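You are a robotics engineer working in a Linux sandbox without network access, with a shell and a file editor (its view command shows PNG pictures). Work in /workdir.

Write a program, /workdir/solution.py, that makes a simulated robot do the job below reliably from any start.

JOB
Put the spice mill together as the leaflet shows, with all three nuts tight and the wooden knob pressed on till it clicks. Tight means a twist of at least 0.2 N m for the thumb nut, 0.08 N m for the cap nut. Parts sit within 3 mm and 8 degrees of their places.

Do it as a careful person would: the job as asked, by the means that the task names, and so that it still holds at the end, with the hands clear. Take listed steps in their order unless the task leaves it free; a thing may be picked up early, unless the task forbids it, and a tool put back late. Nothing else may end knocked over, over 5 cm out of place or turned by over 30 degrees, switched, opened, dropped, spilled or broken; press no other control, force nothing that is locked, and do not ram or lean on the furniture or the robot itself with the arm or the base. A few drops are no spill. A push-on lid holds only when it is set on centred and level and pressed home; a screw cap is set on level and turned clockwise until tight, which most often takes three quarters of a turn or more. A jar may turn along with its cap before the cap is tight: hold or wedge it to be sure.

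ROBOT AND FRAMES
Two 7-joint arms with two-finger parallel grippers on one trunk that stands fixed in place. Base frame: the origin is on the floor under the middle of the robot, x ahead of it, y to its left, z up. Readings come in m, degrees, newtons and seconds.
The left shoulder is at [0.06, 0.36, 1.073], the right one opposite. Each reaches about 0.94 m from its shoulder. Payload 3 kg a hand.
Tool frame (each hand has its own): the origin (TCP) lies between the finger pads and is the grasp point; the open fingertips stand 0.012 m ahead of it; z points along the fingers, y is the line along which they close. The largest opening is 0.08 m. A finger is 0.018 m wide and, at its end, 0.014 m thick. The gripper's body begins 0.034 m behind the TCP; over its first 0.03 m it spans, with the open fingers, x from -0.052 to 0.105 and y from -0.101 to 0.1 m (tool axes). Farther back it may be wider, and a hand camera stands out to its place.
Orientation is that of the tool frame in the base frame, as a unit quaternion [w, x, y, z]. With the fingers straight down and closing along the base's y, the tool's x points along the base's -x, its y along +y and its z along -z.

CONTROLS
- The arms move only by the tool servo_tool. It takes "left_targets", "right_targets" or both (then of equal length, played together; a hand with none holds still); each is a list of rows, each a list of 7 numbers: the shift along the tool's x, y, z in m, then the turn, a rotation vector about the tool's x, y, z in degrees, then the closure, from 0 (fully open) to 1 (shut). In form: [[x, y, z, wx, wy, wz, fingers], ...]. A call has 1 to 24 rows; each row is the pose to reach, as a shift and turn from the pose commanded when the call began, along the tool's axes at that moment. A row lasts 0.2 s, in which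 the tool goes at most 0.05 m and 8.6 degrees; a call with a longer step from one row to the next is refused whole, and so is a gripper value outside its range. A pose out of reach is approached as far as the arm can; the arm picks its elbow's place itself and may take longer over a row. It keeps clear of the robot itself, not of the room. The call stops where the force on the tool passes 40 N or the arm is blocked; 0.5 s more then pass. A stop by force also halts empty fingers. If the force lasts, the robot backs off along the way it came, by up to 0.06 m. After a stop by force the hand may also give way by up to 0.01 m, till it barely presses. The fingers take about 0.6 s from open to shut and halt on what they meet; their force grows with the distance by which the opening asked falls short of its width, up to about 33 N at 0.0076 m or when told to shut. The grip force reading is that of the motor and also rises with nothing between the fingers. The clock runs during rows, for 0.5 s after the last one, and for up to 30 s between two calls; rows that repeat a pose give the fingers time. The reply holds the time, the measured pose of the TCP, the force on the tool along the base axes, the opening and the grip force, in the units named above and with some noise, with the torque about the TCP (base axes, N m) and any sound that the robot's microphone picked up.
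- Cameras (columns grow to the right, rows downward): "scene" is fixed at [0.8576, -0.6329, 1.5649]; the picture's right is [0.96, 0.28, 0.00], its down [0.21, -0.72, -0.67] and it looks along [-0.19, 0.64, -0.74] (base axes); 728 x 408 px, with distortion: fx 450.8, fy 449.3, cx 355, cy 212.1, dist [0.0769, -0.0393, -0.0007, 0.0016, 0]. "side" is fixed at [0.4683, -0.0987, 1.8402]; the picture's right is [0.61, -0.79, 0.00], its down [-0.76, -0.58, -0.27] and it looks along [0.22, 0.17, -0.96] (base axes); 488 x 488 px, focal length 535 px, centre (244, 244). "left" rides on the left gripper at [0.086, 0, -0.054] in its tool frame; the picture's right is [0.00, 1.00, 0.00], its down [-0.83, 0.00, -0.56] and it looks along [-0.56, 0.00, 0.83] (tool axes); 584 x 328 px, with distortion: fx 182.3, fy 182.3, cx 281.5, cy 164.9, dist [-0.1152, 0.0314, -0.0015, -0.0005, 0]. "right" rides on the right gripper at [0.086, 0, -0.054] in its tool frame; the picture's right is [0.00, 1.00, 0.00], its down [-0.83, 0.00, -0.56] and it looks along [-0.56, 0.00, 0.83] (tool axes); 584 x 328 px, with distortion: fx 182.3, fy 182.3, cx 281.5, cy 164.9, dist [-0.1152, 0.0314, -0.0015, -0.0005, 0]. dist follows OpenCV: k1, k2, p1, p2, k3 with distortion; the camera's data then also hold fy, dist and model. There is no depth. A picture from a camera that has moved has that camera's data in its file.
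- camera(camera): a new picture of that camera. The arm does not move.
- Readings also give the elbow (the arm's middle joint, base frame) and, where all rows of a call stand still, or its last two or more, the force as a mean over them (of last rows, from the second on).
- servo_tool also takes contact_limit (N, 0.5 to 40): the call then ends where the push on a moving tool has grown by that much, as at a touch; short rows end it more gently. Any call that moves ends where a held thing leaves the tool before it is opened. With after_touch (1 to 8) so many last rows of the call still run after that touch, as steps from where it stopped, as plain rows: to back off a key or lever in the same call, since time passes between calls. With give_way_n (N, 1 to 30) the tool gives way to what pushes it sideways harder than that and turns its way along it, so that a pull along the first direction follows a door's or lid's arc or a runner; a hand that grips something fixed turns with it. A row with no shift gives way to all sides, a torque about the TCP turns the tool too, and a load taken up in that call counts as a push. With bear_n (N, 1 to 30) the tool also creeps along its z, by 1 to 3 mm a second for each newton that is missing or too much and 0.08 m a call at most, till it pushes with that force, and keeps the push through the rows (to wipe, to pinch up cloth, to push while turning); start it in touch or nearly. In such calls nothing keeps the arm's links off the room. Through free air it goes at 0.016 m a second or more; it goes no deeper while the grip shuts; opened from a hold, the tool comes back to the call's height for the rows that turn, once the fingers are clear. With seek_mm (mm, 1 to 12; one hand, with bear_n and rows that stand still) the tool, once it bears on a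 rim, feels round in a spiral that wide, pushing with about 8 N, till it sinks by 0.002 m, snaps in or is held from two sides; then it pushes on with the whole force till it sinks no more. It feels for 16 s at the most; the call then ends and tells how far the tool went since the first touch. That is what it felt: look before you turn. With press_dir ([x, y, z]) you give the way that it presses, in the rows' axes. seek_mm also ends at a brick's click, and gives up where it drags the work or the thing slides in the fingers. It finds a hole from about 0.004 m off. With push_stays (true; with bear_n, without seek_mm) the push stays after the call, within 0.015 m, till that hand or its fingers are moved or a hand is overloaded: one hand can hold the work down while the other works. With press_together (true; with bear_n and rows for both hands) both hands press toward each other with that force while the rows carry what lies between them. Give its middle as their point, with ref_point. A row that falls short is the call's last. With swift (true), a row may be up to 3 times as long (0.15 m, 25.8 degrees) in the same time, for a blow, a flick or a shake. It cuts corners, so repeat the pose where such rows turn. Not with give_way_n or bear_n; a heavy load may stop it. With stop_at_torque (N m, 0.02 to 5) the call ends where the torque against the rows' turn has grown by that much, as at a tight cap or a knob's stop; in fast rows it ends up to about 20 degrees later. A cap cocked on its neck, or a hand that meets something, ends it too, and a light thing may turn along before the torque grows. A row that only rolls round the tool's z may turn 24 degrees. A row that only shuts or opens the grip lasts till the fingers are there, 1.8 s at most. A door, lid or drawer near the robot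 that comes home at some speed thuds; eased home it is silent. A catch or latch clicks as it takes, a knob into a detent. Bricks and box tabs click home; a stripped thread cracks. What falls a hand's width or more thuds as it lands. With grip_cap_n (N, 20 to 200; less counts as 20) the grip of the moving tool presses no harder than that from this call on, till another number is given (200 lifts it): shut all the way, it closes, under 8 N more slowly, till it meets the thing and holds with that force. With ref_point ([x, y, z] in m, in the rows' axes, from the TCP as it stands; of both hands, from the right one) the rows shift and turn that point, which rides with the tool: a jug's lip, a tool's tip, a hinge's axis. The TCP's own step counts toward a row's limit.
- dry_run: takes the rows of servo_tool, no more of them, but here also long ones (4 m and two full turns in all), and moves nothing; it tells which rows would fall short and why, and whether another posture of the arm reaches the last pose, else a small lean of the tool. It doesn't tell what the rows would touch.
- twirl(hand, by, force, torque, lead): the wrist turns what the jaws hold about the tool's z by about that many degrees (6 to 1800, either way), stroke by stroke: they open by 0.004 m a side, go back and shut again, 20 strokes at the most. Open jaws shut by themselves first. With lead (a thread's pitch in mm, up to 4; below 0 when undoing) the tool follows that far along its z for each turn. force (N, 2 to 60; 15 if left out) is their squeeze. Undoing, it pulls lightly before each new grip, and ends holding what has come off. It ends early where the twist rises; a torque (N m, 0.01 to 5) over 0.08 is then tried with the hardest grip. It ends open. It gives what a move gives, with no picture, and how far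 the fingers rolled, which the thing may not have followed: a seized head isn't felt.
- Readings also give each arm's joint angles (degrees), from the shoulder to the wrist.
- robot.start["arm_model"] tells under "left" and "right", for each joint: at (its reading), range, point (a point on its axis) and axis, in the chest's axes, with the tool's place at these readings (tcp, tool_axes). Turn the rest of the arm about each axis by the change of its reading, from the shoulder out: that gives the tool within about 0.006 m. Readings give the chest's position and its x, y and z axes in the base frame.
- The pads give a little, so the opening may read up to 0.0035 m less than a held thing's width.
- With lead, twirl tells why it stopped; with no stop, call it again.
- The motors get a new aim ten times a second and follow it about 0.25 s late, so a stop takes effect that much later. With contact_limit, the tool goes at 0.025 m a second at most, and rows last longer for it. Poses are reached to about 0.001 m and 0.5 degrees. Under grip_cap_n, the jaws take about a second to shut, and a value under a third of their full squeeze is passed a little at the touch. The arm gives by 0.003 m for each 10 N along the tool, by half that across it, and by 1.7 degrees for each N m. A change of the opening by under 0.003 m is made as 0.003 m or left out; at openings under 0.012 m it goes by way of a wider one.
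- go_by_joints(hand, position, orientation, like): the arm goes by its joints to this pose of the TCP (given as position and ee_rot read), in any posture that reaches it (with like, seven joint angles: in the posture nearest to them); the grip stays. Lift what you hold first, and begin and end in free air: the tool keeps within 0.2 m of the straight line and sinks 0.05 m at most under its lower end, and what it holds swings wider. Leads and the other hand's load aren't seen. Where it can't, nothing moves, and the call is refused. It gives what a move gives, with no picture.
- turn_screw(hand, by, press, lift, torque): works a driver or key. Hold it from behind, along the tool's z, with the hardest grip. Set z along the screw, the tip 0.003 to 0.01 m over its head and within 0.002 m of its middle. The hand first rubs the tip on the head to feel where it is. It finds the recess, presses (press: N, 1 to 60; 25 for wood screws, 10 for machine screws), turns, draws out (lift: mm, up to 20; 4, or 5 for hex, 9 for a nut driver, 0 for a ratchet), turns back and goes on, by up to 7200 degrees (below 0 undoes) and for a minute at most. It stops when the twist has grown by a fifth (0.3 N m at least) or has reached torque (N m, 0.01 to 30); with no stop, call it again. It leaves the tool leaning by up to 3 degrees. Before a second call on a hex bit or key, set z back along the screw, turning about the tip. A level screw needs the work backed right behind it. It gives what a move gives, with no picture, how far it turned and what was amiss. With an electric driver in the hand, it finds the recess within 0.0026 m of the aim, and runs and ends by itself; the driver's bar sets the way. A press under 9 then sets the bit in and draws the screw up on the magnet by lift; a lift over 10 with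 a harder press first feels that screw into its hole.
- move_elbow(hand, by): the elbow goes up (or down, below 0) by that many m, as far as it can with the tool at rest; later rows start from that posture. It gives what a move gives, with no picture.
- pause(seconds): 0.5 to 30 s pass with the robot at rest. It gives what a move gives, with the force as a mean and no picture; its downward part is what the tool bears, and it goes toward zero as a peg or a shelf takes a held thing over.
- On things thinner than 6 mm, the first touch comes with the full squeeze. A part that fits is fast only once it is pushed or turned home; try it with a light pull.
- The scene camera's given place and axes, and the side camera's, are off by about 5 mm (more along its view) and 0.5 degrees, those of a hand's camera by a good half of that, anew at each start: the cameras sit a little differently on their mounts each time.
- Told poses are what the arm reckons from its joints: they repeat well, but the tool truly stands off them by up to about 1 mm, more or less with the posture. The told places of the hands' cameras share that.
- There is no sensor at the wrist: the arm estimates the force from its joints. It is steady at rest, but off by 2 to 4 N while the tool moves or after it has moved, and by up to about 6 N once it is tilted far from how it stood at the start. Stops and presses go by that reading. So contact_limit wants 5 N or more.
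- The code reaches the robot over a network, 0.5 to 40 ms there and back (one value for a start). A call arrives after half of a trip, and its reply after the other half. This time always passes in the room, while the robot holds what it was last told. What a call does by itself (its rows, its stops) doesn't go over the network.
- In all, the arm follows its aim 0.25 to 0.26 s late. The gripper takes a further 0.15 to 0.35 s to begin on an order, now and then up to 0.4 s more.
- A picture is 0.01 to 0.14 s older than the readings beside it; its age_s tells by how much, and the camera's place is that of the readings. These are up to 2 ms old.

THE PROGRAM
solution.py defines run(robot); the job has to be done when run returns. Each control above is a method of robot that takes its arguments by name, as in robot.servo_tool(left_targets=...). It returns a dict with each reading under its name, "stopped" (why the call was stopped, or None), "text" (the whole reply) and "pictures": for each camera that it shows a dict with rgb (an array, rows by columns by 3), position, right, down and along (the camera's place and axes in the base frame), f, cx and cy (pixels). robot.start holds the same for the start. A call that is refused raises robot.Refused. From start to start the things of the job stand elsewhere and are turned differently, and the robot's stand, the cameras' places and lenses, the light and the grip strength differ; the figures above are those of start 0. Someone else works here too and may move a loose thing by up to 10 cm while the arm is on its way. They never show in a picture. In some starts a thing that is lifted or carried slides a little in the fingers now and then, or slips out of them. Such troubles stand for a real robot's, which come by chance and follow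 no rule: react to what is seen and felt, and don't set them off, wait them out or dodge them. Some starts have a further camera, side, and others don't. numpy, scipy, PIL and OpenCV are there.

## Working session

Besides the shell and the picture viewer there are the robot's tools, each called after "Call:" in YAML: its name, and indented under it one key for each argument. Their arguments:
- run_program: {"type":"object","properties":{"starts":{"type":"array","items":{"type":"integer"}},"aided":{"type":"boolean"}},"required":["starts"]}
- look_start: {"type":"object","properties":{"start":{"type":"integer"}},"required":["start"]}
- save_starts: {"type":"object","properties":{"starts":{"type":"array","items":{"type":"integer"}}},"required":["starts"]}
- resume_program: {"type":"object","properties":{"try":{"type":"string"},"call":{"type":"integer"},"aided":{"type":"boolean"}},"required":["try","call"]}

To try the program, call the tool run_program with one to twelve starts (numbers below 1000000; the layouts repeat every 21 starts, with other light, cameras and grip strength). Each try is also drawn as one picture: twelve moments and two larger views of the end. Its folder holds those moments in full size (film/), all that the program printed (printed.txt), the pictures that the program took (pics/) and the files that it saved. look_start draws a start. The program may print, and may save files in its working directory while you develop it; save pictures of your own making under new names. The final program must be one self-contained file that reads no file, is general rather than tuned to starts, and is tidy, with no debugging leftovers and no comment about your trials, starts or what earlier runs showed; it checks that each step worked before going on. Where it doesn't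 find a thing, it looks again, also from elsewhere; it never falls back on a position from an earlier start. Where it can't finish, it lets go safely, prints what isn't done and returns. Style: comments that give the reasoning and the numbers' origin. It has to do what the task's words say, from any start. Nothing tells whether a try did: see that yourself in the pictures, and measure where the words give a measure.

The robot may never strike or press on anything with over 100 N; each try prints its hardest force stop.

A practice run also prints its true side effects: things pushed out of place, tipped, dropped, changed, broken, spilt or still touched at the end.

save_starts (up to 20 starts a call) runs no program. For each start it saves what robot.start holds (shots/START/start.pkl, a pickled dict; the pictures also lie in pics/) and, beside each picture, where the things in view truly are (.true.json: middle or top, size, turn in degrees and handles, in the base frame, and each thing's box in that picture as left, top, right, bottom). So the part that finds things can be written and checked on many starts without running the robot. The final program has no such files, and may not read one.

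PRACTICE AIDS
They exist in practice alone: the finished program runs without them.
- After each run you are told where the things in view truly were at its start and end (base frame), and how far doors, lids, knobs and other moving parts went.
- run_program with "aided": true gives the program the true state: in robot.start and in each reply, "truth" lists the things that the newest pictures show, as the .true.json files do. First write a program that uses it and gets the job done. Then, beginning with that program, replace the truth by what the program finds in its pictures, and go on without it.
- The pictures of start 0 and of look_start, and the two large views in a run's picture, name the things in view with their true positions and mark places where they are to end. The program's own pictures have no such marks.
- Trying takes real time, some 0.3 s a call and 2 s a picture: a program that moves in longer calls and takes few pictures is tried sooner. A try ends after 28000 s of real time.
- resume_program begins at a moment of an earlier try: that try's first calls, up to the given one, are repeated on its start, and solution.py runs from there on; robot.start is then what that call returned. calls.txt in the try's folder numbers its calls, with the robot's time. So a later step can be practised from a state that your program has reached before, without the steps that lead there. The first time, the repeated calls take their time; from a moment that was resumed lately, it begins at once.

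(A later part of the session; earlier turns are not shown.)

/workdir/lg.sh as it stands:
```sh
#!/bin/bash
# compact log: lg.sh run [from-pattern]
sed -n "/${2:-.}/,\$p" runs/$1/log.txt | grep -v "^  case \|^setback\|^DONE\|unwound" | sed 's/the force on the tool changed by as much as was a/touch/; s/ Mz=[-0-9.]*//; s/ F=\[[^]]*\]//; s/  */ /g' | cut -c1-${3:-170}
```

```bash
cd /workdir && ./lg.sh 050_start324 "DONE tighten the cap" 200 | sed -n 1,110p
```

```text
 truth cap nut [756. 67. 922.] tilt 1 | in case [ 2.2 0.6 182. ] -7
 REL tighten the cap nut | nuts [(20, -4), (118, 9)] | cap-shaft 24 crank-shaft 12
 #226 confirm crank moved [-0.1 -1.9] -1.3 lean 2 q 0.87
 aim t=1383 p=[ 611.8 -429. 1090.8] w=49.7 g=0.1 17.75 0.46
 #229 confirm crank moved [0. 0.6] -0.5 lean 2 q 0.75
 aim 18.23
 aimed t=1408 p=[772. -15.6 938.8] w=5.1 g=44.3 
 #233 confirm crank moved [0.5 0.2] -0.0 lean 2 q 0.78
 aim 0.17
plan knob at [ 578.7 -152. 740. ] yaw 0.0 lean 0.0: left cost 0.5 tilt 35->35 wind -10->-9 goal [772. -15.9 917. ] yaw 1.1 lean 0.0 t=1413
 #236 confirm knob moved [0.2 1.1] 0.0 lean 0 q 0.95
 #237 confirm knob moved [0.2 0.1] 0.0 lean 0 q 0.91
 #238 confirm knob moved [ 0.1 -0.2] 0.0 lean 0 q 0.87
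 grasped t=1432 p=[ 579. -150.9 773.5] w=24.4 g=43.7 25.8
MISHAP Mishap('the left arm was held up on its way, or lost its load') ['t=1437 p=[ 665.1 -126. 828.6] w=0.0 g=33.8 the held thing left the tool; the commanded pose ']
 truth knob [ 623. -138. 740.] tilt 0 | in case [ 178. -169.1 0. ] -2
#241 survey t=1479 cpu=67 {}
 found case 0.73 [755.3 70.5 740. ] yaw -78.6 lean 0.0[err 1.6 0d tilt 0]
 found holder 0.94 [827.8 252.8 740. ] yaw 9.5 lean 0.0[err 1.1 0d tilt 0]
 unwind t=1491 p=[ 524.3 -177.1 819. ] w=80.1 g=0.0 [-13.8, 24.3, 29.8, 133.1, -159.3, 13.1, -33.6]
 unwind t=1502 p=[572.4 -96.7 820.1] w=80.1 g=0.0 [6.6, 30.4, 15.7, 119.3, -142.4, 8.7, -43.1]
 #248 examined knob 0.89 [ 623.3 -138.4 740. ] yaw 0.0 lean 0.0[err [ 0.3 -0.4 0. ] tilt 0]
 found knob 0.38 [ 623.3 -138.4 740. ] yaw 0.0 lean 0.0[err 0.5 0d tilt 0]
 unwind t=1512 p=[ 615.6 -202.5 818.3] w=80.1 g=0.2 [127.4, -56.3, -120.7, 125.6, -129.9, 26.2, -97.7]
 #253 confirm crank moved [ 0.2 -1.2] 0.2 lean 1 q 0.82
 aim t=1487 p=[ 609.8 429.7 1089.9] w=79.4 g=0.1 -0.06 0.24
 #256 confirm crank moved [-0.2 0.9] -0.3 lean 1 q 0.87
 aim 0.2
plan knob at [ 623.3 -138.4 740. ] yaw 0.0 lean 0.0: left cost 0.6 tilt 35->35 wind -10->-9 goal [772.2 -14.1 917. ] yaw 1.1 lean 0.0 t=1536
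 #259 confirm knob moved [0. 1.2] 0.0 lean 0 q 0.97
 #260 confirm knob moved [-0.3 0. ] 0.0 lean 0 q 0.89
 #261 confirm knob moved [-0. -0.3] 0.0 lean 0 q 0.81
 grasped t=1547 p=[ 622.8 -137.6 772.8] w=24.4 g=43.9 25.8
MISHAP Mishap('the left arm was held up on its way, or lost its load') ['t=1556 p=[ 771.5 -14.9 1006.6] w=0.0 g=21.7 the held thing left the tool; the commanded pose ']
 truth knob [ 440. -116. 497.] tilt 137 | in case [ 121.5 -344.5 -243. ] -3
#264 survey t=1596 cpu=81 {'knob': (794, 337, 0, 180)}
 found case 0.79 [755.3 69.9 740. ] yaw -78.6 lean 0.0[err 1.0 0d tilt 0]
 #267 confirm crank moved [-0. 0.] 0.2 lean 2 q 0.93
 #268 inspect knob high 20.4 lean 0 q 0.39
 found holder 0.95 [827.8 253.2 740. ] yaw 9.6 lean 0.0[err 1.4 1d tilt 0]
 found knob 0.08 None
 #272 confirm crank moved [ 0.2 -0.9] -0.2 lean 1 q 0.90
 #273 inspect knob high 1.9 lean 0 q 0.33
MISHAP Mishap('not found: knob') ['t=1606 p=[631. 65.7 989.6] w=80.1 g=0.1 ']
#275 survey t=1645 cpu=89 {}
 found case 0.78 [755.3 69.7 740. ] yaw -78.6 lean 0.0[err 0.7 0d tilt 0]
 found holder 0.95 [827.8 253.3 740. ] yaw 9.4 lean 0.0[err 1.6 0d tilt 0]
 found knob 0.03 None
 #280 confirm crank moved [-0.1 0.7] 0.4 lean 2 q 0.89
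 #281 inspect knob high -5.2 lean 0 q 0.40
MISHAP Mishap('the knob was not found') ['t=1654 p=[636.5 32.7 989.7] w=80.1 g=0.0 ']
 unwind t=1660 p=[ 635.6 31.7 1034.2] w=80.1 g=0.0 [100.1, 34.7, -71.9, 119.5, -9.8, 20.9, -114.7]
#285 survey t=1696 cpu=96 {}
 found case 0.73 [755.1 70.5 740. ] yaw -78.6 lean 0.0[err 1.6 0d tilt 0]
 found holder 0.94 [827.7 252.8 740. ] yaw 9.6 lean 0.0[err 1.1 1d tilt 0]
 found knob 0.01 None
 #290 confirm crank moved [ 0.1 -0.4] -0.4 lean 2 q 0.90
 #291 inspect knob high 0.3 lean 0 q 0.27
MISHAP Mishap('the knob was not found') ['t=1705 p=[632.2 65.4 989.1] w=80.1 g=0.1 ']
 unwind t=1710 p=[ 631.7 66.1 1034. ] w=80.1 g=0.0 [96.4, 23.7, -71.7, 128.3, -22.0, 6.3, -122.4]
#295 survey t=1745 cpu=103 {}
 found case 0.80 [755.5 70.2 740. ] yaw -78.6 lean 0.0[err 1.3 0d tilt 0]
 found holder 0.95 [827.7 253. 740. ] yaw 9.5 lean 0.0[err 1.3 1d tilt 0]
 found knob 0.05 None
 #300 confirm crank moved [-0.1 0.6] 0.4 lean 2 q 0.84
 #301 inspect knob high 20.1 lean 0 q 0.48
MISHAP Mishap('the knob was not found') ['t=1751 p=[637.3 32.7 990.8] w=80.1 g=0.0 ']
#303 survey t=1792 cpu=108 {}
 found case 0.78 [755.3 69.4 740. ] yaw -78.6 lean 0.0[err 0.5 0d tilt 0]
 found holder 0.95 [827.7 253.1 740. ] yaw 9.5 lean 0.0[err 1.3 0d tilt 0]
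 found knob 0.05 None
 #308 confirm crank moved [ 0.1 -0.5] -0.4 lean 2 q 0.96
 #309 inspect knob high 0.9 lean 0 q 0.34
MISHAP Mishap('the knob was not found') ['t=1801 p=[629.2 65.7 989.5] w=80.1 g=0.1 ']
 unwind t=1807 p=[ 629.3 65.4 1035. ] w=80.1 g=0.2 [102.2, 30.4, -74.2, 129.5, 8.5, 5.1, -145.8]
#313 survey t=1842 cpu=115 {}
 found case 0.76 [755.2 70.4 740. ] yaw -78.6 lean 0.0[err 1.4 0d tilt 0]
 found holder 0.94 [827.8 253.1 740. ] yaw 9.6 lean 0.0[err 1.4 1d tilt 0]
 found knob 0.02 None
 #318 confirm crank moved [-0.1 0.6] 0.3 lean 2 q 0.89
 #319 inspect knob high 5.1 lean 0 q 0.39
MISHAP Mishap('the knob was not found') ['t=1852 p=[636. 34.7 989.1] w=80.1 g=0.1 ']
 unwind t=1858 p=[ 635.7 34.6 1034.1] w=80.1 g=0.2 [96.6, 29.8, -68.4, 119.1, -22.4, 22.5, -105.7]
not done: set the knob on; press the knob home; turn the crank along the bridge
```

```bash
cd /workdir && ls src && wc -l src/*.py && cat src/g_bench.py
```

```text
a_geom.py
b_models.py
c_view.py
d_arm.py
e_plan.py
f_find.py
g_bench.py
h_eyes.py
i_hands.py
j_job.py
   231 src/a_geom.py
    43 src/b_models.py
   203 src/c_view.py
   148 src/d_arm.py
   253 src/e_plan.py
   159 src/f_find.py
   137 src/g_bench.py
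   260 src/h_eyes.py
   305 src/i_hands.py
   364 src/j_job.py
  2103 total


class Mishap(Exception):
    """A step went wrong in a way that another attempt may put right."""


class Bench:
    """What stands on the table, and the arms' moves among it."""

    def __init__(self, robot):
        self.robot, self.parts = robot, make_parts()
        self.arms, self.case = [Arm(robot, "left"), Arm(robot, "right")], self.parts["case"]
        self.working = list(self.arms)  # the arms that are not parked

    def standing(self, *but):
        return [part for part in self.parts.values() if part.pose is not None and part not in but]

    def loose(self, *but):
        return [part for part in self.standing(*but) if part.holds and not part.seated]

    def movable(self, *but):
        """The loose parts that can be set aside: the shaft can't stand by itself."""
        return self.loose(*but, self.parts["shaft"])

    def cloud(self, *but):
        """Points all over the things. One that was taken and is now astray may be anywhere, but most likely at its seat."""
        unseen = [part for part in self.parts.values() if part.pose is None and part.astray and part.taken_from and part not in but]
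        return np.vstack([np.zeros((0, 3)), *(part.pose(part.shape.skin) for part in self.standing(*but)),
                          *((self.case.pose @ self.seat_of(part))(part.shape.skin) for part in unseen)])

    def hiding(self, part, within=np.inf):
        """The neighbours that may hide some of part."""
        return [(other.shape, other.pose) for other in self.standing(part) if within == np.inf or flat(other.pose.p - part.pose.p) < within]

    def seat_of(self, part):
        """Where part belongs, in the case's axes. Cone and crank are keyed to the shaft, and the knob goes with the crank."""
        if part.shape is KNOB and self.parts["crank"].seated:
            return self.case.pose.inverse() @ self.parts["crank"].pose @ Pose([85, 0, 10])
        if part.shape in (CONE, CRANK) and self.parts["shaft"].seated:
            return part.seat.turned(Z, wrap(self.parts["shaft"].pose.yaw - self.case.pose.yaw, 60))
        return part.seat

    def over_seat(self, part):
        return part.entry > 0 and flat(part.pose.p - self.case.pose(self.seat_of(part).p)) < 10 and part.pose.p[2] > TABLE + 50

    def move_case(self, pose):
        """Take a new pose of the case; what is mounted on it goes along."""
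        before, self.case.pose = self.case.pose, Pose.upright(pose.p, pose.yaw)
        for part in self.standing():
            if part.seated:
                part.pose = self.case.pose @ before.inverse() @ part.pose

    def clearance(self, arm, tool, cloud):
        """The least gap between the hand with its load, at tool, and the points of cloud. A loose part may have been
        moved meanwhile, so the table counts as 30 mm higher; the load may have slid down, so it counts as 15 mm longer."""
        cloud, boxes = cloud[cloud[:, 2] > tool.p[2] - 150], hand_boxes(arm.width)
        least = min(headroom(tool, boxes) - 30, gap(tool, boxes, cloud), wrist_gap(arm, tool, cloud))
        if arm.load:
            shape, pose = arm.load.shape, tool @ arm.held
            least = min(least, pose(shape.points)[:, 2].min() - TABLE - 30, gap(pose, np.array([[shape.low - Z * 15, shape.high]]), cloud))
        return least

    def crossing(self, arm, start, goal, cloud):
        """start and goal, raised to the lowest level at which the way between them clears everything by 15 mm."""
        for level in range(int(min(start.p[2], goal.p[2])), 1120, 15):
            ends = [pose.shifted(Z * max(0, level - pose.p[2])) for pose in (start, goal)]
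            if all(self.clearance(arm, tool, cloud) >= 15 for tool in arm.drawn_in(*ends)):
                break
        return ends

    def low_leg(self, arm, start, cloud):
        """What falls from over the mill's height bounces far, and may roll on. So a load goes up only at a free place beside the mill,
        midway between the table's front edge (x = 550) and the end of the hands' reach (940). These stations take it there."""
        def over(spot):
            return start.shifted((spot - here) * [1, 1, 0])

        def risk(spot):
            crowded = max(55 - things.query(spot[:2])[0], 0)
            return abs(spot[0] - 745) + 2 * crowded + flat(spot - mill) / 2 + flat(spot - here) / 4 + 10 * strain(arm, over(spot))

        here, mill, things = (start @ arm.held)(arm.load.shape.middle), self.case.pose.p, cKDTree(cloud[:, :2])
        # The palm clears the case from 190 mm off its axis.
        spots = [mill + out * heading(np.copysign(way, here[1] - mill[1])) for out in (190, 225, 260) for way in (90, 105, 120, 135)]
        legs = [(risk(spot), self.crossing(arm, start, over(spot), cloud)) for spot in sorted([here, *spots], key=risk)[:4]]
        return min(legs, key=lambda leg: leg[0] + 2 * leg[1][1].p[2])[1]

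    def route(self, arm, start, goal):
        """The stations from start to goal: up, across and down."""
        cloud, stations, mill = self.cloud(arm.load), [start], self.case.pose
        if arm.load and start.p[2] < goal.p[2] and flat(goal.p - mill.p) < 110 < flat(start.p - mill.p):
            stations += self.low_leg(arm, start, cloud)
        stations += [*self.crossing(arm, stations[-1], goal, cloud), goal]
        return [pose for before, pose in zip(stations, stations[1:]) if np.linalg.norm(pose.p - before.p) + pose.angle_to(before) > 0.5]

    def aloft(self, arm, pose):
        """pose, raised to where a move by the joints clears the mill and the leaflet: it may sink by 50 mm and stray by 200."""
        pose = pose.shifted(Z * max(0, 1070 - pose.p[2]))
        while pose.p[0] > 760 or stretch(arm.shoulder, pose) > 690:
            pose = pose.shifted(-10 * heading(bearing(pose.p - arm.shoulder)))
        return pose

    def follow(self, arm, goal):
        """Take the route to goal; False if the arm fell short."""
        stations = self.route(arm, arm.pose, goal)
        arrived = arm.move(*stations)
        if arm.lost or stations and arm.reply["stopped"]:
            raise Mishap(f"the {arm.name} arm was held up on its way, or lost its load")
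        return arrived

    def go(self, arm, goal, *then):
        """Bring the tool to goal, in a posture from which it can go on through then. Straight moves let
        the elbow wander and may wind the wrist up to its stops; a move by the joints puts that right.
        That move goes high, so with a load it is made only if there is no other way."""
        joints = arm.read("joint angles")
        wound = abs(joints[2]) > 60 or abs(joints[4]) > 110 or then and (abs(joints[2]) > 45 or abs(joints[4]) > 100 or joints[5] < 0)
        if wound and not arm.load or not arm.can(*self.route(arm, arm.pose, goal), *then) or not self.follow(arm, goal):
            self.note("unwind", arm, joints)
            self.follow(arm, self.aloft(arm, arm.pose))
            if not arm.unwind(self.aloft(arm, goal)):
                arm.unwind(Pose([620, 200 * arm.side, 1100], goal.R))
            self.note("unwound", arm, arm.read("joint angles"))
            if not self.follow(arm, goal):
                arm.stalls += 1
                raise Mishap(f"the {arm.name} arm fell short")

    def travel(self, arm, goal, *then):
        """As go, with the other arm out of the way."""
        for other in [other for other in self.working if other is not arm]:
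            self.park(other)
        self.working = [arm]
        self.go(arm, goal, *then)

    def park(self, arm):
        """Take the arm off the table, to its own side."""
        toward = np.clip(arm.winding(arm.pose) * arm.side, 70, 180) * arm.side
        self.go(arm, Pose([610, 430 * arm.side, 1090], pointing(toward)))
        self.working = [other for other in self.working if other is not arm]
```

```bash
cd /workdir && cat t49.py; grep -l "plan knob" runs/*/log.txt | wc -l; for f in runs/0[34]*/log.txt runs/050*/log.txt; do awk -v f=$f '/^plan /{p=$0} /held thing left/{print f, substr(p,1,110), "||", substr($0, index($0,"[")+2, 45)}' $f; done | grep "plan knob"
```

```text
import re,glob,numpy as np
rows=[]
for f in sorted(glob.glob('runs/0*/log.txt')):
    n=int(f[5:8])
    sol=open(f.replace('log.txt','solution.py')).read() if glob.glob(f.replace('log.txt','solution.py')) else ''
    if 'def hook(job,step): pass' not in sol or sol.count('def hook')>1 or 'main=run' not in sol or 'DROP' in open(f).read(): continue
    L=open(f).read().splitlines()
    picks=sum('grasped' in l for l in L); k=0
    for i,l in enumerate(L):
        if l.startswith('MISHAP') and ('lost' in l):
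            k+=1
            g=[m for m in L[:i] if 'grasped' in m][-1]; pl=[m for m in L[:i] if m.startswith('plan')][-1]
            P=lambda s: np.array(re.search(r'p=\[([^\]]*)\]',s).group(1).split(),float); T=lambda s: float(re.search(r't=(\d+)',s).group(1))
            tr=[m for m in L[i:i+4] if 'truth' in m]
            print(f[5:-8],pl.split(' at')[0][5:].ljust(10),'grasp',P(g).round(),'lost',P(l).round(),'dt',T(l)-T(g),'|',' ; '.join(t.split('|')[0][10:] for t in tr))
    rows.append((f,picks,k))
print(len(rows),sum(r[1] for r in rows),sum(r[2] for r in rows),np.bincount([r[2] for r in rows]))
117
runs/042_start159/log.txt plan knob at [ 627.2 -163.2  740. ] yaw 0.0 lean 0.0: left cost 0.6 tilt 35->35 wind -10->-1 goal [770.2  12.8 || 71.1 -74.  925.6] F=[-0.4 -0.1 -0.9] Mz=-0.19
runs/042_start159/log.txt plan knob at [ 627.2 -163.2  740. ] yaw 0.0 lean 0.0: left cost 0.6 tilt 35->35 wind -10->-1 goal [770.2  12.8 || t=2053 p=[671.1 -74.  925.6] F=[-0.4 -0.1 -0.
runs/050_start324/log.txt plan knob at [ 578.7 -152.   740. ] yaw 0.0 lean 0.0: left cost 0.5 tilt 35->35 wind -10->-9 goal [772.  -15.9 || t=1437 p=[ 665.1 -126.   828.6] F=[-0.4 -0.9 
runs/050_start324/log.txt plan knob at [ 623.3 -138.4  740. ] yaw 0.0 lean 0.0: left cost 0.6 tilt 35->35 wind -10->-9 goal [772.2 -14.1 || t=1556 p=[ 771.5  -14.9 1006.6] F=[-1.6 -0.5 
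```

```bash
cd /workdir && cat src/b_models.py && cat src/i_hands.py
```

```text
def lathe(*profile):
    """Pieces of a turned body from (diameter, height) pairs, bottom to top."""
    return [Round(d0, z0, z1, d1) for (d0, z0), (d1, z1) in zip(profile, profile[1:]) if z1 > z0]


def bore(diameter, z0, z1, top=None, at=(0, 0)):
    return Round(diameter, z0 - 0.01, z1 + 0.01, top, at, cut=True)


TABLE = 740.0
STUDS = (-50.0, 50.0)
CASE = Shape(box(-74.5, 74.5, -64.5, 64.5, 0, 14), box(-63, 63, -52, 52, 14, 84),
             box(-27.9, 27.9, -52.01, 40, 14, 52.6, cut=True), Round(62, 84, 93), hexagon(46.1, 84, 93.01, cut=True),
             bore(34, 60, 84), Round(16, 60, 80), bore(10, 60, 80),
             *(Round(d, z0, z1, at=(x, 0)) for x in STUDS for d, z0, z1 in ((11.8, 84, 140), (5.6, 140, 160))), step=2)
HOLDER = Shape(box(-30, 30, -30, 30, 0, 26), bore(10, 7, 26), step=1.5)
SHAFT = Shape(Round(9.4, 0, 19), Round(16, 19, 23), Round(10.8, 23, 40.6), Round(9.4, 40.6, 110.5),
              Round(8.5, 110.5, 120.8), Round(5.6, 120.8, 130.5))
SHAFT_TOP = Shape(Round(9.4, 106, 110.5), hexagon(7.9, 110.5, 120.8), Round(5.6, 120.8, 130.5), step=0.4)
DRAWER = Shape(box(-26, 26, 0, 83, 0, 36), box(-22.7, 22.7, 3.5, 80.2, 1.5, 36.01, cut=True),
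               box(-29.5, 29.5, -8.8, 0, 0, 43), box(-7.9, 7.9, -25.5, -16.2, 19, 24), step=2)
CONE = Shape(Round(29, 0, 24, 20.5), hexagon(10.6, -0.01, 24.01, cut=True), step=0.8)
RING = Shape(hexagon(44.6, 0, 21.3), bore(34.4, 0, 21.3, 33.3))
HOPPER = Shape(Round(59.6, 0, 12), Round(59.6, 12, 41.7, 82.3), bore(53.4, 12, 41.7, 76.1), bore(40.7, 0, 12), step=2)
BRIDGE = Shape(box(-62.8, 62.8, -13, 13, 0, 10), bore(17, 0, 10), *(bore(7.2, 0, 10, at=(x, 0)) for x in STUDS))
BUSH = Shape(Round(15.5, 0, 10), Round(23.8, 10, 20), bore(10.1, 0, 20))
NUT = Shape(Round(15.5, 0, 5), Round(26.8, 5, 15), bore(6.4, 0, 15))
SPACER = Shape(Round(27.8, 0, 12), bore(10.4, 0, 12))
CRANK = Shape(Round(24.3, 0, 10), box(0, 85, -6.2, 6.2, 0, 8.3), Round(19.5, 0, 10, at=(85, 0)),
              Round(5.5, 10, 26, at=(85, 0)), hexagon(8.6, -0.01, 10.01, cut=True))
CAP = Shape(*lathe((26.2, 0), (26.2, 16), (21.6, 19.3), (10, 21)))
KNOB = Shape(*lathe((18.8, 0), (18.8, 17), (25.8, 21.5), (25.8, 30.5), (21, 32.5), (12, 34)))
LEAFLET, LEAFLET_LEAN = Shape(box(-210, 210, 0, 4, 0, 306), step=5), 30

FINGER = Shape(box(-9, 9, 0, 14.5, -9, 12), box(-10, 10, 2, 20, -22, -6), box(-11, 11, 6, 27, -36, -18), step=3)
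PALM = Shape(box(-20, 20, -101, 101, -60, -34), step=8)
CAMERA = Pose([86, 0, -54], np.c_[[0, 1, 0], [-0.8271, 0, -0.5621], [-0.5621, 0, 0.8271]])


def hand_pieces(width):
    return [(PALM, Pose()), (FINGER, Pose(Y * width / 2)), (FINGER, Pose.upright(-Y * width / 2, 180))]


class Hands(Eyes):
    """Taking parts up and setting them down."""

    def takes(self, part, holds, *ignoring):
        return grips(self.arms, part, part.pose, self.cloud(part, *ignoring), holds)

    def choices(self, part, *ignoring):
        """In how many ways part can be grasped, with the parts in ignoring taken away."""
        holds = [*part.holds, *part.spare_holds, *fallen_holds(part, part.pose)]
        return sum(len(costs) for costs in self.takes(part, holds, *ignoring).values())

    def feasible(self, options, pose):
        """The first of the plans in options, for a part at pose, that the arm's joints allow."""
        for plan in options[:40:4]:
            if all(plan.arm.posture(place @ plan.grip) is not None for place in (pose, plan.goal)):
                return plan
        return None

    def free_places(self, part, keep_clear, place, yaws):
        """Where part, standing as place says and turned by one of yaws, can be set down 5 mm or more from all else.
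        For spots 50 mm apart, the roomiest and nearest first, a list of poses with the cost of their lack of room."""
        spots = np.array([(x, y, TABLE) for x in range(630, 820, 15) for y in range(-320, 401, 15)], float)
        spots = spots[self.ground.find_simplex(spots[:, :2]) >= 0]
        vacant = np.ones(CELLS.shape[:2], np.uint8)
        vacant[cells_of(np.vstack([self.cloud(part), keep_clear]))] = 0
        free, skin = cv2.distanceTransform(vacant, cv2.DIST_L2, 5) * CELL, place(part.shape.skin[::3])
        gaps = np.transpose([free[cells_of(spots[:, None] + skin @ turn(Z, yaw).T)].min(1) for yaw in yaws])
        merit = np.minimum(gaps.max(1), 50) - 0.05 * np.linalg.norm(spots - part.pose.p, axis=1)
        chosen = []
        for index in np.argsort(-merit):
            if gaps[index].max() > 5 and all(flat(spots[index] - spots[other]) > 50 for other in chosen):
                chosen.append(index)
        return [[(max(20 - free, 0) / 3, Pose.upright(spots[index], yaw) @ place) for yaw, free in zip(yaws, gaps[index]) if free > 5]
                for index in chosen]

    def staging(self, part, keep_clear, seat, way):
        """A plan that stands part on a free spot, if seat is given on one from which it can be brought there."""
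        cloud, takes = self.cloud(part), self.takes(part, [*part.holds, *part.spare_holds])
        centred = Pose(-(part.shape.low + part.shape.high) / 2 * [1, 1, 0])
        yaws = part.pose.yaw + np.arange(0, part.period if part.period > 90 else 1, 20)
        for places in self.free_places(part, keep_clear, centred, yaws) if takes and part.shape is not SHAFT else ():
            options = []
            for lack, goal in places:
                first = plans(part, takes, goal, cloud)
                if first:
                    second = plans(part, grips(self.arms, part, goal, cloud, part.holds), seat, cloud, way) if seat else []
                    if second or not seat:
                        options.append((lack + first[0].cost + (second[0].cost if seat else 0), first, second, goal))
            for _, first, second, goal in sorted(options, key=lambda option: option[0])[:3]:
                plan = self.feasible(first, part.pose)
                if plan and (not seat or self.feasible(second, goal)):
                    return plan
        return None

    def turnings(self, part, pose, cloud):
        """The turns about the line of a pinch that take a fallen part from pose to one of its rests, the best first:
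        a cost, the rest, the arm, the hold, and how the part stands when it is let go."""
        found = []
        for ((arm, hold), costs), rest in itertools.product(grips(self.arms, part, pose, cloud, fallen_holds(part, pose)).items(), part.rests):
            ups = np.array([rest.R[2] @ turn(Z, spin) * sign for spin in range(0, 360, part.period) for sign in (1, -1)[:1 + part.reversible]])
            nearness, tilt = max(((ups @ hold.tool.R @ pointing(0, tilt)[2]).max(), tilt) for tilt in range(-30, 53, 2))
            amiss = np.degrees(np.arccos(min(nearness, 1)))
            place = Pose(R=pointing(0, tilt)) @ hold.tool.inverse()
            place = place.shifted(-place(part.shape.middle) * [1, 1, 0] - Z * place(part.shape.points)[:, 2].min())
            # Where the fingers would meet the table first, the part is let go a few millimetres over it.
            lift = max(0, 2 - headroom((place @ hold.tool).shifted(Z * TABLE), hand_boxes(hold.width)))
            if amiss < (35 if rest.lean > 12 else 21) and lift < 9:
                cost = costs[0] + 20 * ((rest.lean > 12) + (rest.lean > 135)) + rest.lean / 8 + amiss / 3 + lift
                found.append((cost, rest, arm, hold, place.shifted(Z * lift)))
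        return sorted(found, key=lambda turning: turning[0])

    def righting(self, part, keep_clear):
        """A plan that turns a fallen part toward upright. The hand tilts through 82 degrees at most, so what lies upside
        down is first laid on its side, and that in such a place and way that the next hold can be taken."""
        def promising(plan, rest):
            lying = Pose.upright([*plan.goal(part.shape.middle)[:2], TABLE], bearing(plan.goal.R[:, 2]) - bearing(rest.R[:, 2])) @ rest
            if part.shape is SHAFT:
                return plans(part, grips(self.arms, part, lying, cloud, fallen_holds(part, lying)), self.case.pose @ part.seat, cloud)
            return (rest.lean < 12 or grips(self.arms, part, lying, cloud, part.holds)
                    or any(after.lean < 12 for _, after, *_ in self.turnings(part, lying, cloud)))

        cloud, options = self.cloud(part), {}
        for cost, rest, arm, hold, place in self.turnings(part, part.pose, cloud)[:6]:
            for rank, places in enumerate(self.free_places(part, keep_clear, place, range(0, 360, 30))[:6]):
                for lack, goal in places:
                    plan = Plan(cost + rank / 2 + lack + effort(arm, goal @ hold.tool, hold.width + 6, cloud), arm, hold.tool, hold.width, goal)
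                    outcome = rest, rank, round(bearing(goal.R[:, 2]) / 30) % 12
                    if plan.cost < (options[outcome].cost if outcome in options else np.inf):
                        options[outcome] = plan
        options = [(plan, rest) for (rest, *_), plan in sorted(options.items(), key=lambda option: option[1].cost)[:60]]
        hopeful = (plan for plan, rest in options if promising(plan, rest) and self.feasible([plan], part.pose))
        return next(hopeful, None) or self.feasible([plan for plan, rest in options if rest.lean < part.pose.lean - 20], part.pose)

    def pick(self, part, plan):
        """Grasp part as plan says and lift it. False if it stands elsewhere than was thought, so that it needs a new plan."""
        arm, thought = plan.arm, part.pose
        arm.fingers(opening_for(plan.width))
        taking, placing = part.pose @ plan.grip, plan.goal @ plan.grip
        way = approach(part.pose, taking)
        self.travel(arm, taking.shifted(way * 48), taking, placing.shifted(Z * part.entry), placing)
        self.confirm(arm, part, 8)
        if flat(part.pose.p - thought.p) > 4 or part.pose.angle_to(thought) > 8:
            return False
        for height in (22, 0):
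            if not arm.move((part.pose @ plan.grip).shifted(way * height), step=5, contact_limit=7):
                raise Mishap(f"the fingers did not get down to the {part.name}")
            self.confirm(arm, part, 1.5)
        arm.settle(part.pose @ plan.grip)
        arm.fingers(0)
        self.note("grasped", arm, plan.width)
        if arm.width < 1.5 or abs(arm.width - plan.width) > (5 if part.tipped else 2.5):
            raise Mishap(f"the fingers did not get the {part.name}")
        if not self.over_seat(part):
            part.taken_from = part.pose
        # The pads have drawn the part to their middle.
        held = arm.pose.inverse() @ part.pose
        arm.load, arm.held, arm.girth = part, held.shifted(Y * (plan.grip.inverse().p[1] - held.p[1])), arm.width
        part.pose, part.astray = None, False
        if not arm.move(arm.pose.shifted(Z * 25), step=5, contact_limit=10):
            raise Mishap(f"the {part.name} was held up or lost")
        return True

    def lower(self, arm, tool, beyond=2.5):
        """Go down to tool until something bears the part; returns how far over tool that was."""
        for _ in range(4):
            before = arm.pose.p[2]
            arm.move(tool.shifted(-Z * beyond), step=4, contact_limit=6)
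            if arm.lost or arm.short:
                raise Mishap(f"the {arm.load.name} was lost, or the arm fell short")
            # The force reading wanders by a few newtons, so a stop counts only if the hand then gets no farther.
            if arm.pose.p[2] < tool.p[2] + 1 or arm.pose.p[2] > before - 0.6:
                break
        return arm.pose.p[2] - tool.p[2]

    def release(self, arm, way=Z, by=50):
        """Open the jaws a little and draw the hand away."""
        part, arm.load = arm.load, None
        part.pose = arm.pose @ arm.held
        arm.fingers(arm.width + 6)
        if not arm.withdraw(way * by):
            raise Mishap(f"the hand caught on something as it left the {part.name}")

    def set_down(self, arm, goal):
        """Let the held part go on the table, at goal."""
        part, tool = arm.load, goal @ arm.held.inverse()
        self.travel(arm, tool.shifted(Z * 30), tool)
        self.lower(arm, tool, 1.0)
        self.release(arm)
        part.pose = part.pose.shifted(Z * (goal.p[2] - part.pose.p[2]))

    def set_aside(self, part, keep_clear, seat=None, way=Z):
        """Move part to a free spot, away from the points of keep_clear. If it has fallen over, turn it toward upright.
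        False if no hand can do so."""
        for _ in range(4):
            tipped = part.tipped
            plan = self.staging(part, keep_clear, seat, way) or (self.righting(part, keep_clear) if tipped else None)
            self.note("plan", part, plan)
            if plan is None:
                break
            if self.pick(part, plan):
                self.set_down(plan.arm, plan.goal)
                if tipped:
                    self.examine(part, part.pose(part.shape.middle))
                else:
                    part.pose = Pose.upright(part.pose.p, part.pose.yaw)
                return True
        return False

    def make_room(self, part, keep_clear):
        """Set aside the one or two neighbours that keep the hand from part most; False if that does no good."""
        neighbours = sorted(self.movable(part), key=lambda other: flat(other.pose.p - part.pose.p))[:4]
        around = np.vstack([keep_clear, *(part.pose(part.shape.skin[::5]) + heading(way) * 45 for way in range(0, 360, 45))])
        now = self.choices(part)
        for count in (1, 2):
            gains = {group: self.choices(part, *group) for group in itertools.combinations(neighbours, count)}
            for group in sorted(gains, key=gains.get, reverse=True):
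                if gains[group] > 1.2 * now and all(self.set_aside(other, around) for other in group):
                    return True
        return False

    def in_way(self, swept, *but):
        """The loose parts that stand within 4 mm of the points of swept."""
        tree = cKDTree(swept)
        return [part for part in self.movable(*but) if tree.query(part.pose(part.shape.skin), distance_upper_bound=4)[0].min() < 4]

    def clear_way(self, swept, *but):
        """Set aside the loose parts that are in the way of the points of swept."""
        for _ in range(10):
            blocking = self.in_way(swept, *but)
            if not blocking:
                return
            if not any(self.set_aside(part, swept) for part in blocking) and not self.make_room(blocking[0], swept):
                break
        raise Mishap(f"the {blocking[0].name} stands in the way")

    def open_way(self, part, options, swept, way=Z):
        """Choose how to slide part over the points of swept, and clear the way for it and for the hand. An option is a cost,
        an arm, the jaws' opening and the tool's poses; to set parts aside for the hand counts as 10 more."""
        def cost(option, cloud):
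            extra, arm, opening, poses = option
            return extra + max(effort(arm, pose, opening, cloud, way) for pose in poses)

        everything, fixed = self.cloud(part), self.cloud(part, *self.movable())
        best = min(options, key=lambda option: min(cost(option, everything), cost(option, fixed) + 10))
        self.note("way", part, best[1].name, best[2], cost(best, everything), cost(best, fixed))
        if cost(best, fixed) == np.inf:
            raise Mishap(f"the {part.name} is out of reach")
        _, arm, opening, poses = best
        self.clear_way(np.vstack([swept, *(hand_points(pose, opening) for pose in poses)]), part)
        return arm, opening, part.pose.inverse() @ poses[0]

    def dragging(self, part, shift, seat, fixed):
        """The merit of sliding part by shift, among the points of fixed and the loose parts."""
        skin, axis, pose = part.pose(part.shape.walls[::3]), part.pose.R[:, 2], part.pose.shifted(shift)
        swept, tree = [skin + shift * share for share in np.linspace(0, 1.1, 12)], cKDTree(fixed)
        start, *gaps = (tree.query(points)[0].min() for points in swept)
        if min(gaps) < min(start, 6) - 1:
            return -np.inf
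        # It should come to be graspable, best of all straight for its seat, or else nearer and into the open.
        takes, middle = grips(self.arms, part, pose.shifted(-5 * unit(shift)), fixed, [*part.holds, *fallen_holds(part, pose)]), pose(part.shape.middle)
        gain = 60 * bool(takes) + max([0, *(40 - 2 * plan.cost for plan in plans(part, takes, seat, fixed))]) + 0.3 * min(gaps[-1], 90)
        loss = 0.5 * max(min(flat(middle - arm.shoulder) for arm in self.arms) - 760, 0) + 100 * (self.ground.find_simplex(middle[:2]) < 0)
        # Dragged along its axis, a fallen part doesn't roll from under the fingertips, and one that stands on edge topples.
        loss += 0.2 * flat(shift) + 0.7 * abs(shift @ np.cross(Z, axis)) + 0.1 * shift @ axis
        return gain - loss - 25 * len(self.in_way(np.vstack(swept), part))

    def drag(self, part, seat):
        """Slide a part that no hand can grasp to a better place, with the shut fingertips pressed on its top.
        They rub more than the table does, need little room and, pointing outward, reach far."""
        skin, fixed = part.pose(part.shape.walls), self.cloud(part, *self.movable())
        top = skin[np.argmax(skin[:, 2] - np.hypot(*(skin - part.pose(part.shape.middle))[:, :2].T))]
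        touches = [on_edge(top, pointing(toward, tilt)) for toward in range(0, 360, 20) for tilt in (15, 35, 50, 60)]
        touches = [(arm, touch) for touch in touches if gap(touch.shifted(Z * 5), hand_boxes(0), skin) > 1
                   for arm in self.arms if effort(arm, touch, 0, fixed) < np.inf]
        shifts = [heading(bearing(part.pose.R[:, 2]) + way) * by for way in range(0, 360, 20) for by in (25, 45, 70, 100, 140) if touches]
        merits = np.array([self.dragging(part, shift, seat, fixed) for shift in shifts])
        for shift in (shifts[index] for index in np.argsort(-merits)[:15] if merits[index] > -np.inf):
            options = [(0, arm, 0, [touch.shifted(shift * share) for share in (0, 0.5, 1)]) for arm, touch in touches]
            if any(all(effort(arm, pose, 0, fixed) < np.inf for pose in poses) for _, arm, _, poses in options):
                break
        else:
            raise Mishap(f"no hand can get at the {part.name}")
        arm, _, touch = self.open_way(part, options, np.vstack([skin + shift * share for share in np.linspace(0, 1.1, 12)]))
        arm.fingers(0)
        self.travel(arm, (part.pose @ touch).shifted(Z * 45), part.pose @ touch, (part.pose @ touch).shifted(shift))
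        if arm.look().shows(skin).mean() > 0.35:  # shut fingers that are tilted far hide a small part
            self.confirm(arm, part, 8)
        touch = part.pose @ touch
        if not arm.move(touch.shifted(Z * 4), step=5, contact_limit=7):
            raise Mishap(f"the fingertips did not get down to the {part.name}")
        # The arm gives by 2 to 3 mm for each 10 N, which is about what it should press with.
        arm.move(touch.shifted(-Z * 2.5), touch.shifted(shift - Z * 2.5), step=4, contact_limit=22)
        self.note("drag", arm, part, shift, arm.pose.p - touch.p)
        part.pose = part.pose.shifted((arm.pose.p - touch.p) * [1, 1, 0])
        arm.withdraw(Z * 47)
        # It may have lagged behind the fingertips, or rolled on.
        self.examine(part, part.pose(part.shape.middle))

    def stir(self):
        """What has a missing part's colour but fits none of its rests most likely leans on a neighbour.
        Push it into the open with the shut fingertips, a little above its middle and to 20 mm past it."""
        glimpses, self.glimpses = [glimpse for glimpse in self.glimpses if glimpse[1].pose is None], []
        if not glimpses or self.ground is None:
            return
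        _, part, pose = max(glimpses, key=lambda glimpse: glimpse[0])
        spot, skin, cloud = pose(part.shape.middle), pose(part.shape.skin[::3]), self.cloud(part)
        tree, options = cKDTree(cloud), []
        for way in map(heading, range(0, 360, 30)):
            back = ((spot - skin) @ way).max()
            crowded = max(25 - min(tree.query(skin + way * (back + by))[0].min() for by in (10, 30)), 0) / 2
            for arm, toward, tilt, up in itertools.product(self.arms, range(0, 360, 45), (5, 35), (7, 15)):
                poses = [on_edge(spot + Z * up + way * by, pointing(toward, tilt)) for by in (-back - 35, -back, 0, 20)]
                cost = crowded + up / 2 + 20 * (self.ground.find_simplex((spot + way * (back + 50))[:2]) < 0)
                cost += effort(arm, poses[0], 0, np.vstack([cloud, skin, skin + Z * 15]))
                if cost < np.inf:
                    options.append((cost + max(effort(arm, tool, 0, cloud) for tool in poses[1:]), arm, poses[0], poses[-1]))
        cost, arm, start, end = min(options, key=lambda option: option[0], default=[np.inf] * 4)
        self.note("stir", part, spot, cost, *([] if cost == np.inf else [arm, start, end.p - start.p]))
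        if cost < np.inf:
            arm.fingers(0)
            self.travel(arm, start.shifted(Z * 45), start, end)
            if arm.move(start, step=5, contact_limit=7):
                arm.move(end, step=4, contact_limit=12)
            self.note("stirred", arm, arm.pose.p - end.p)
            arm.withdraw(Z * 45)

    def fetch(self, part, seat, way=Z, keep_clear=np.zeros((0, 3))):
        """Get part into a hand, held so that it can go to seat; returns the plan."""
        for _ in range(12):
            if part.pose is None:
                raise Mishap(f"the {part.name} was not found")
            # The shaft can't stand by itself, so if it has fallen it goes straight from the table to its seat.
            takes = self.takes(part, fallen_holds(part, part.pose) if part.shape is SHAFT and part.tipped else [] if part.tipped else part.holds)
            plan = self.feasible(plans(part, takes, seat, self.cloud(part), way), part.pose)
            self.note("plan", part, plan)
            if plan:
                if self.pick(part, plan):
                    return plan
            elif not self.set_aside(part, keep_clear, seat, way) and not self.make_room(part, keep_clear):
                if self.over_seat(part) or part.shape is SHAFT and not part.tipped:
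                    break
                self.drag(part, seat)
        raise Mishap(f"the {part.name} could not be taken")
```

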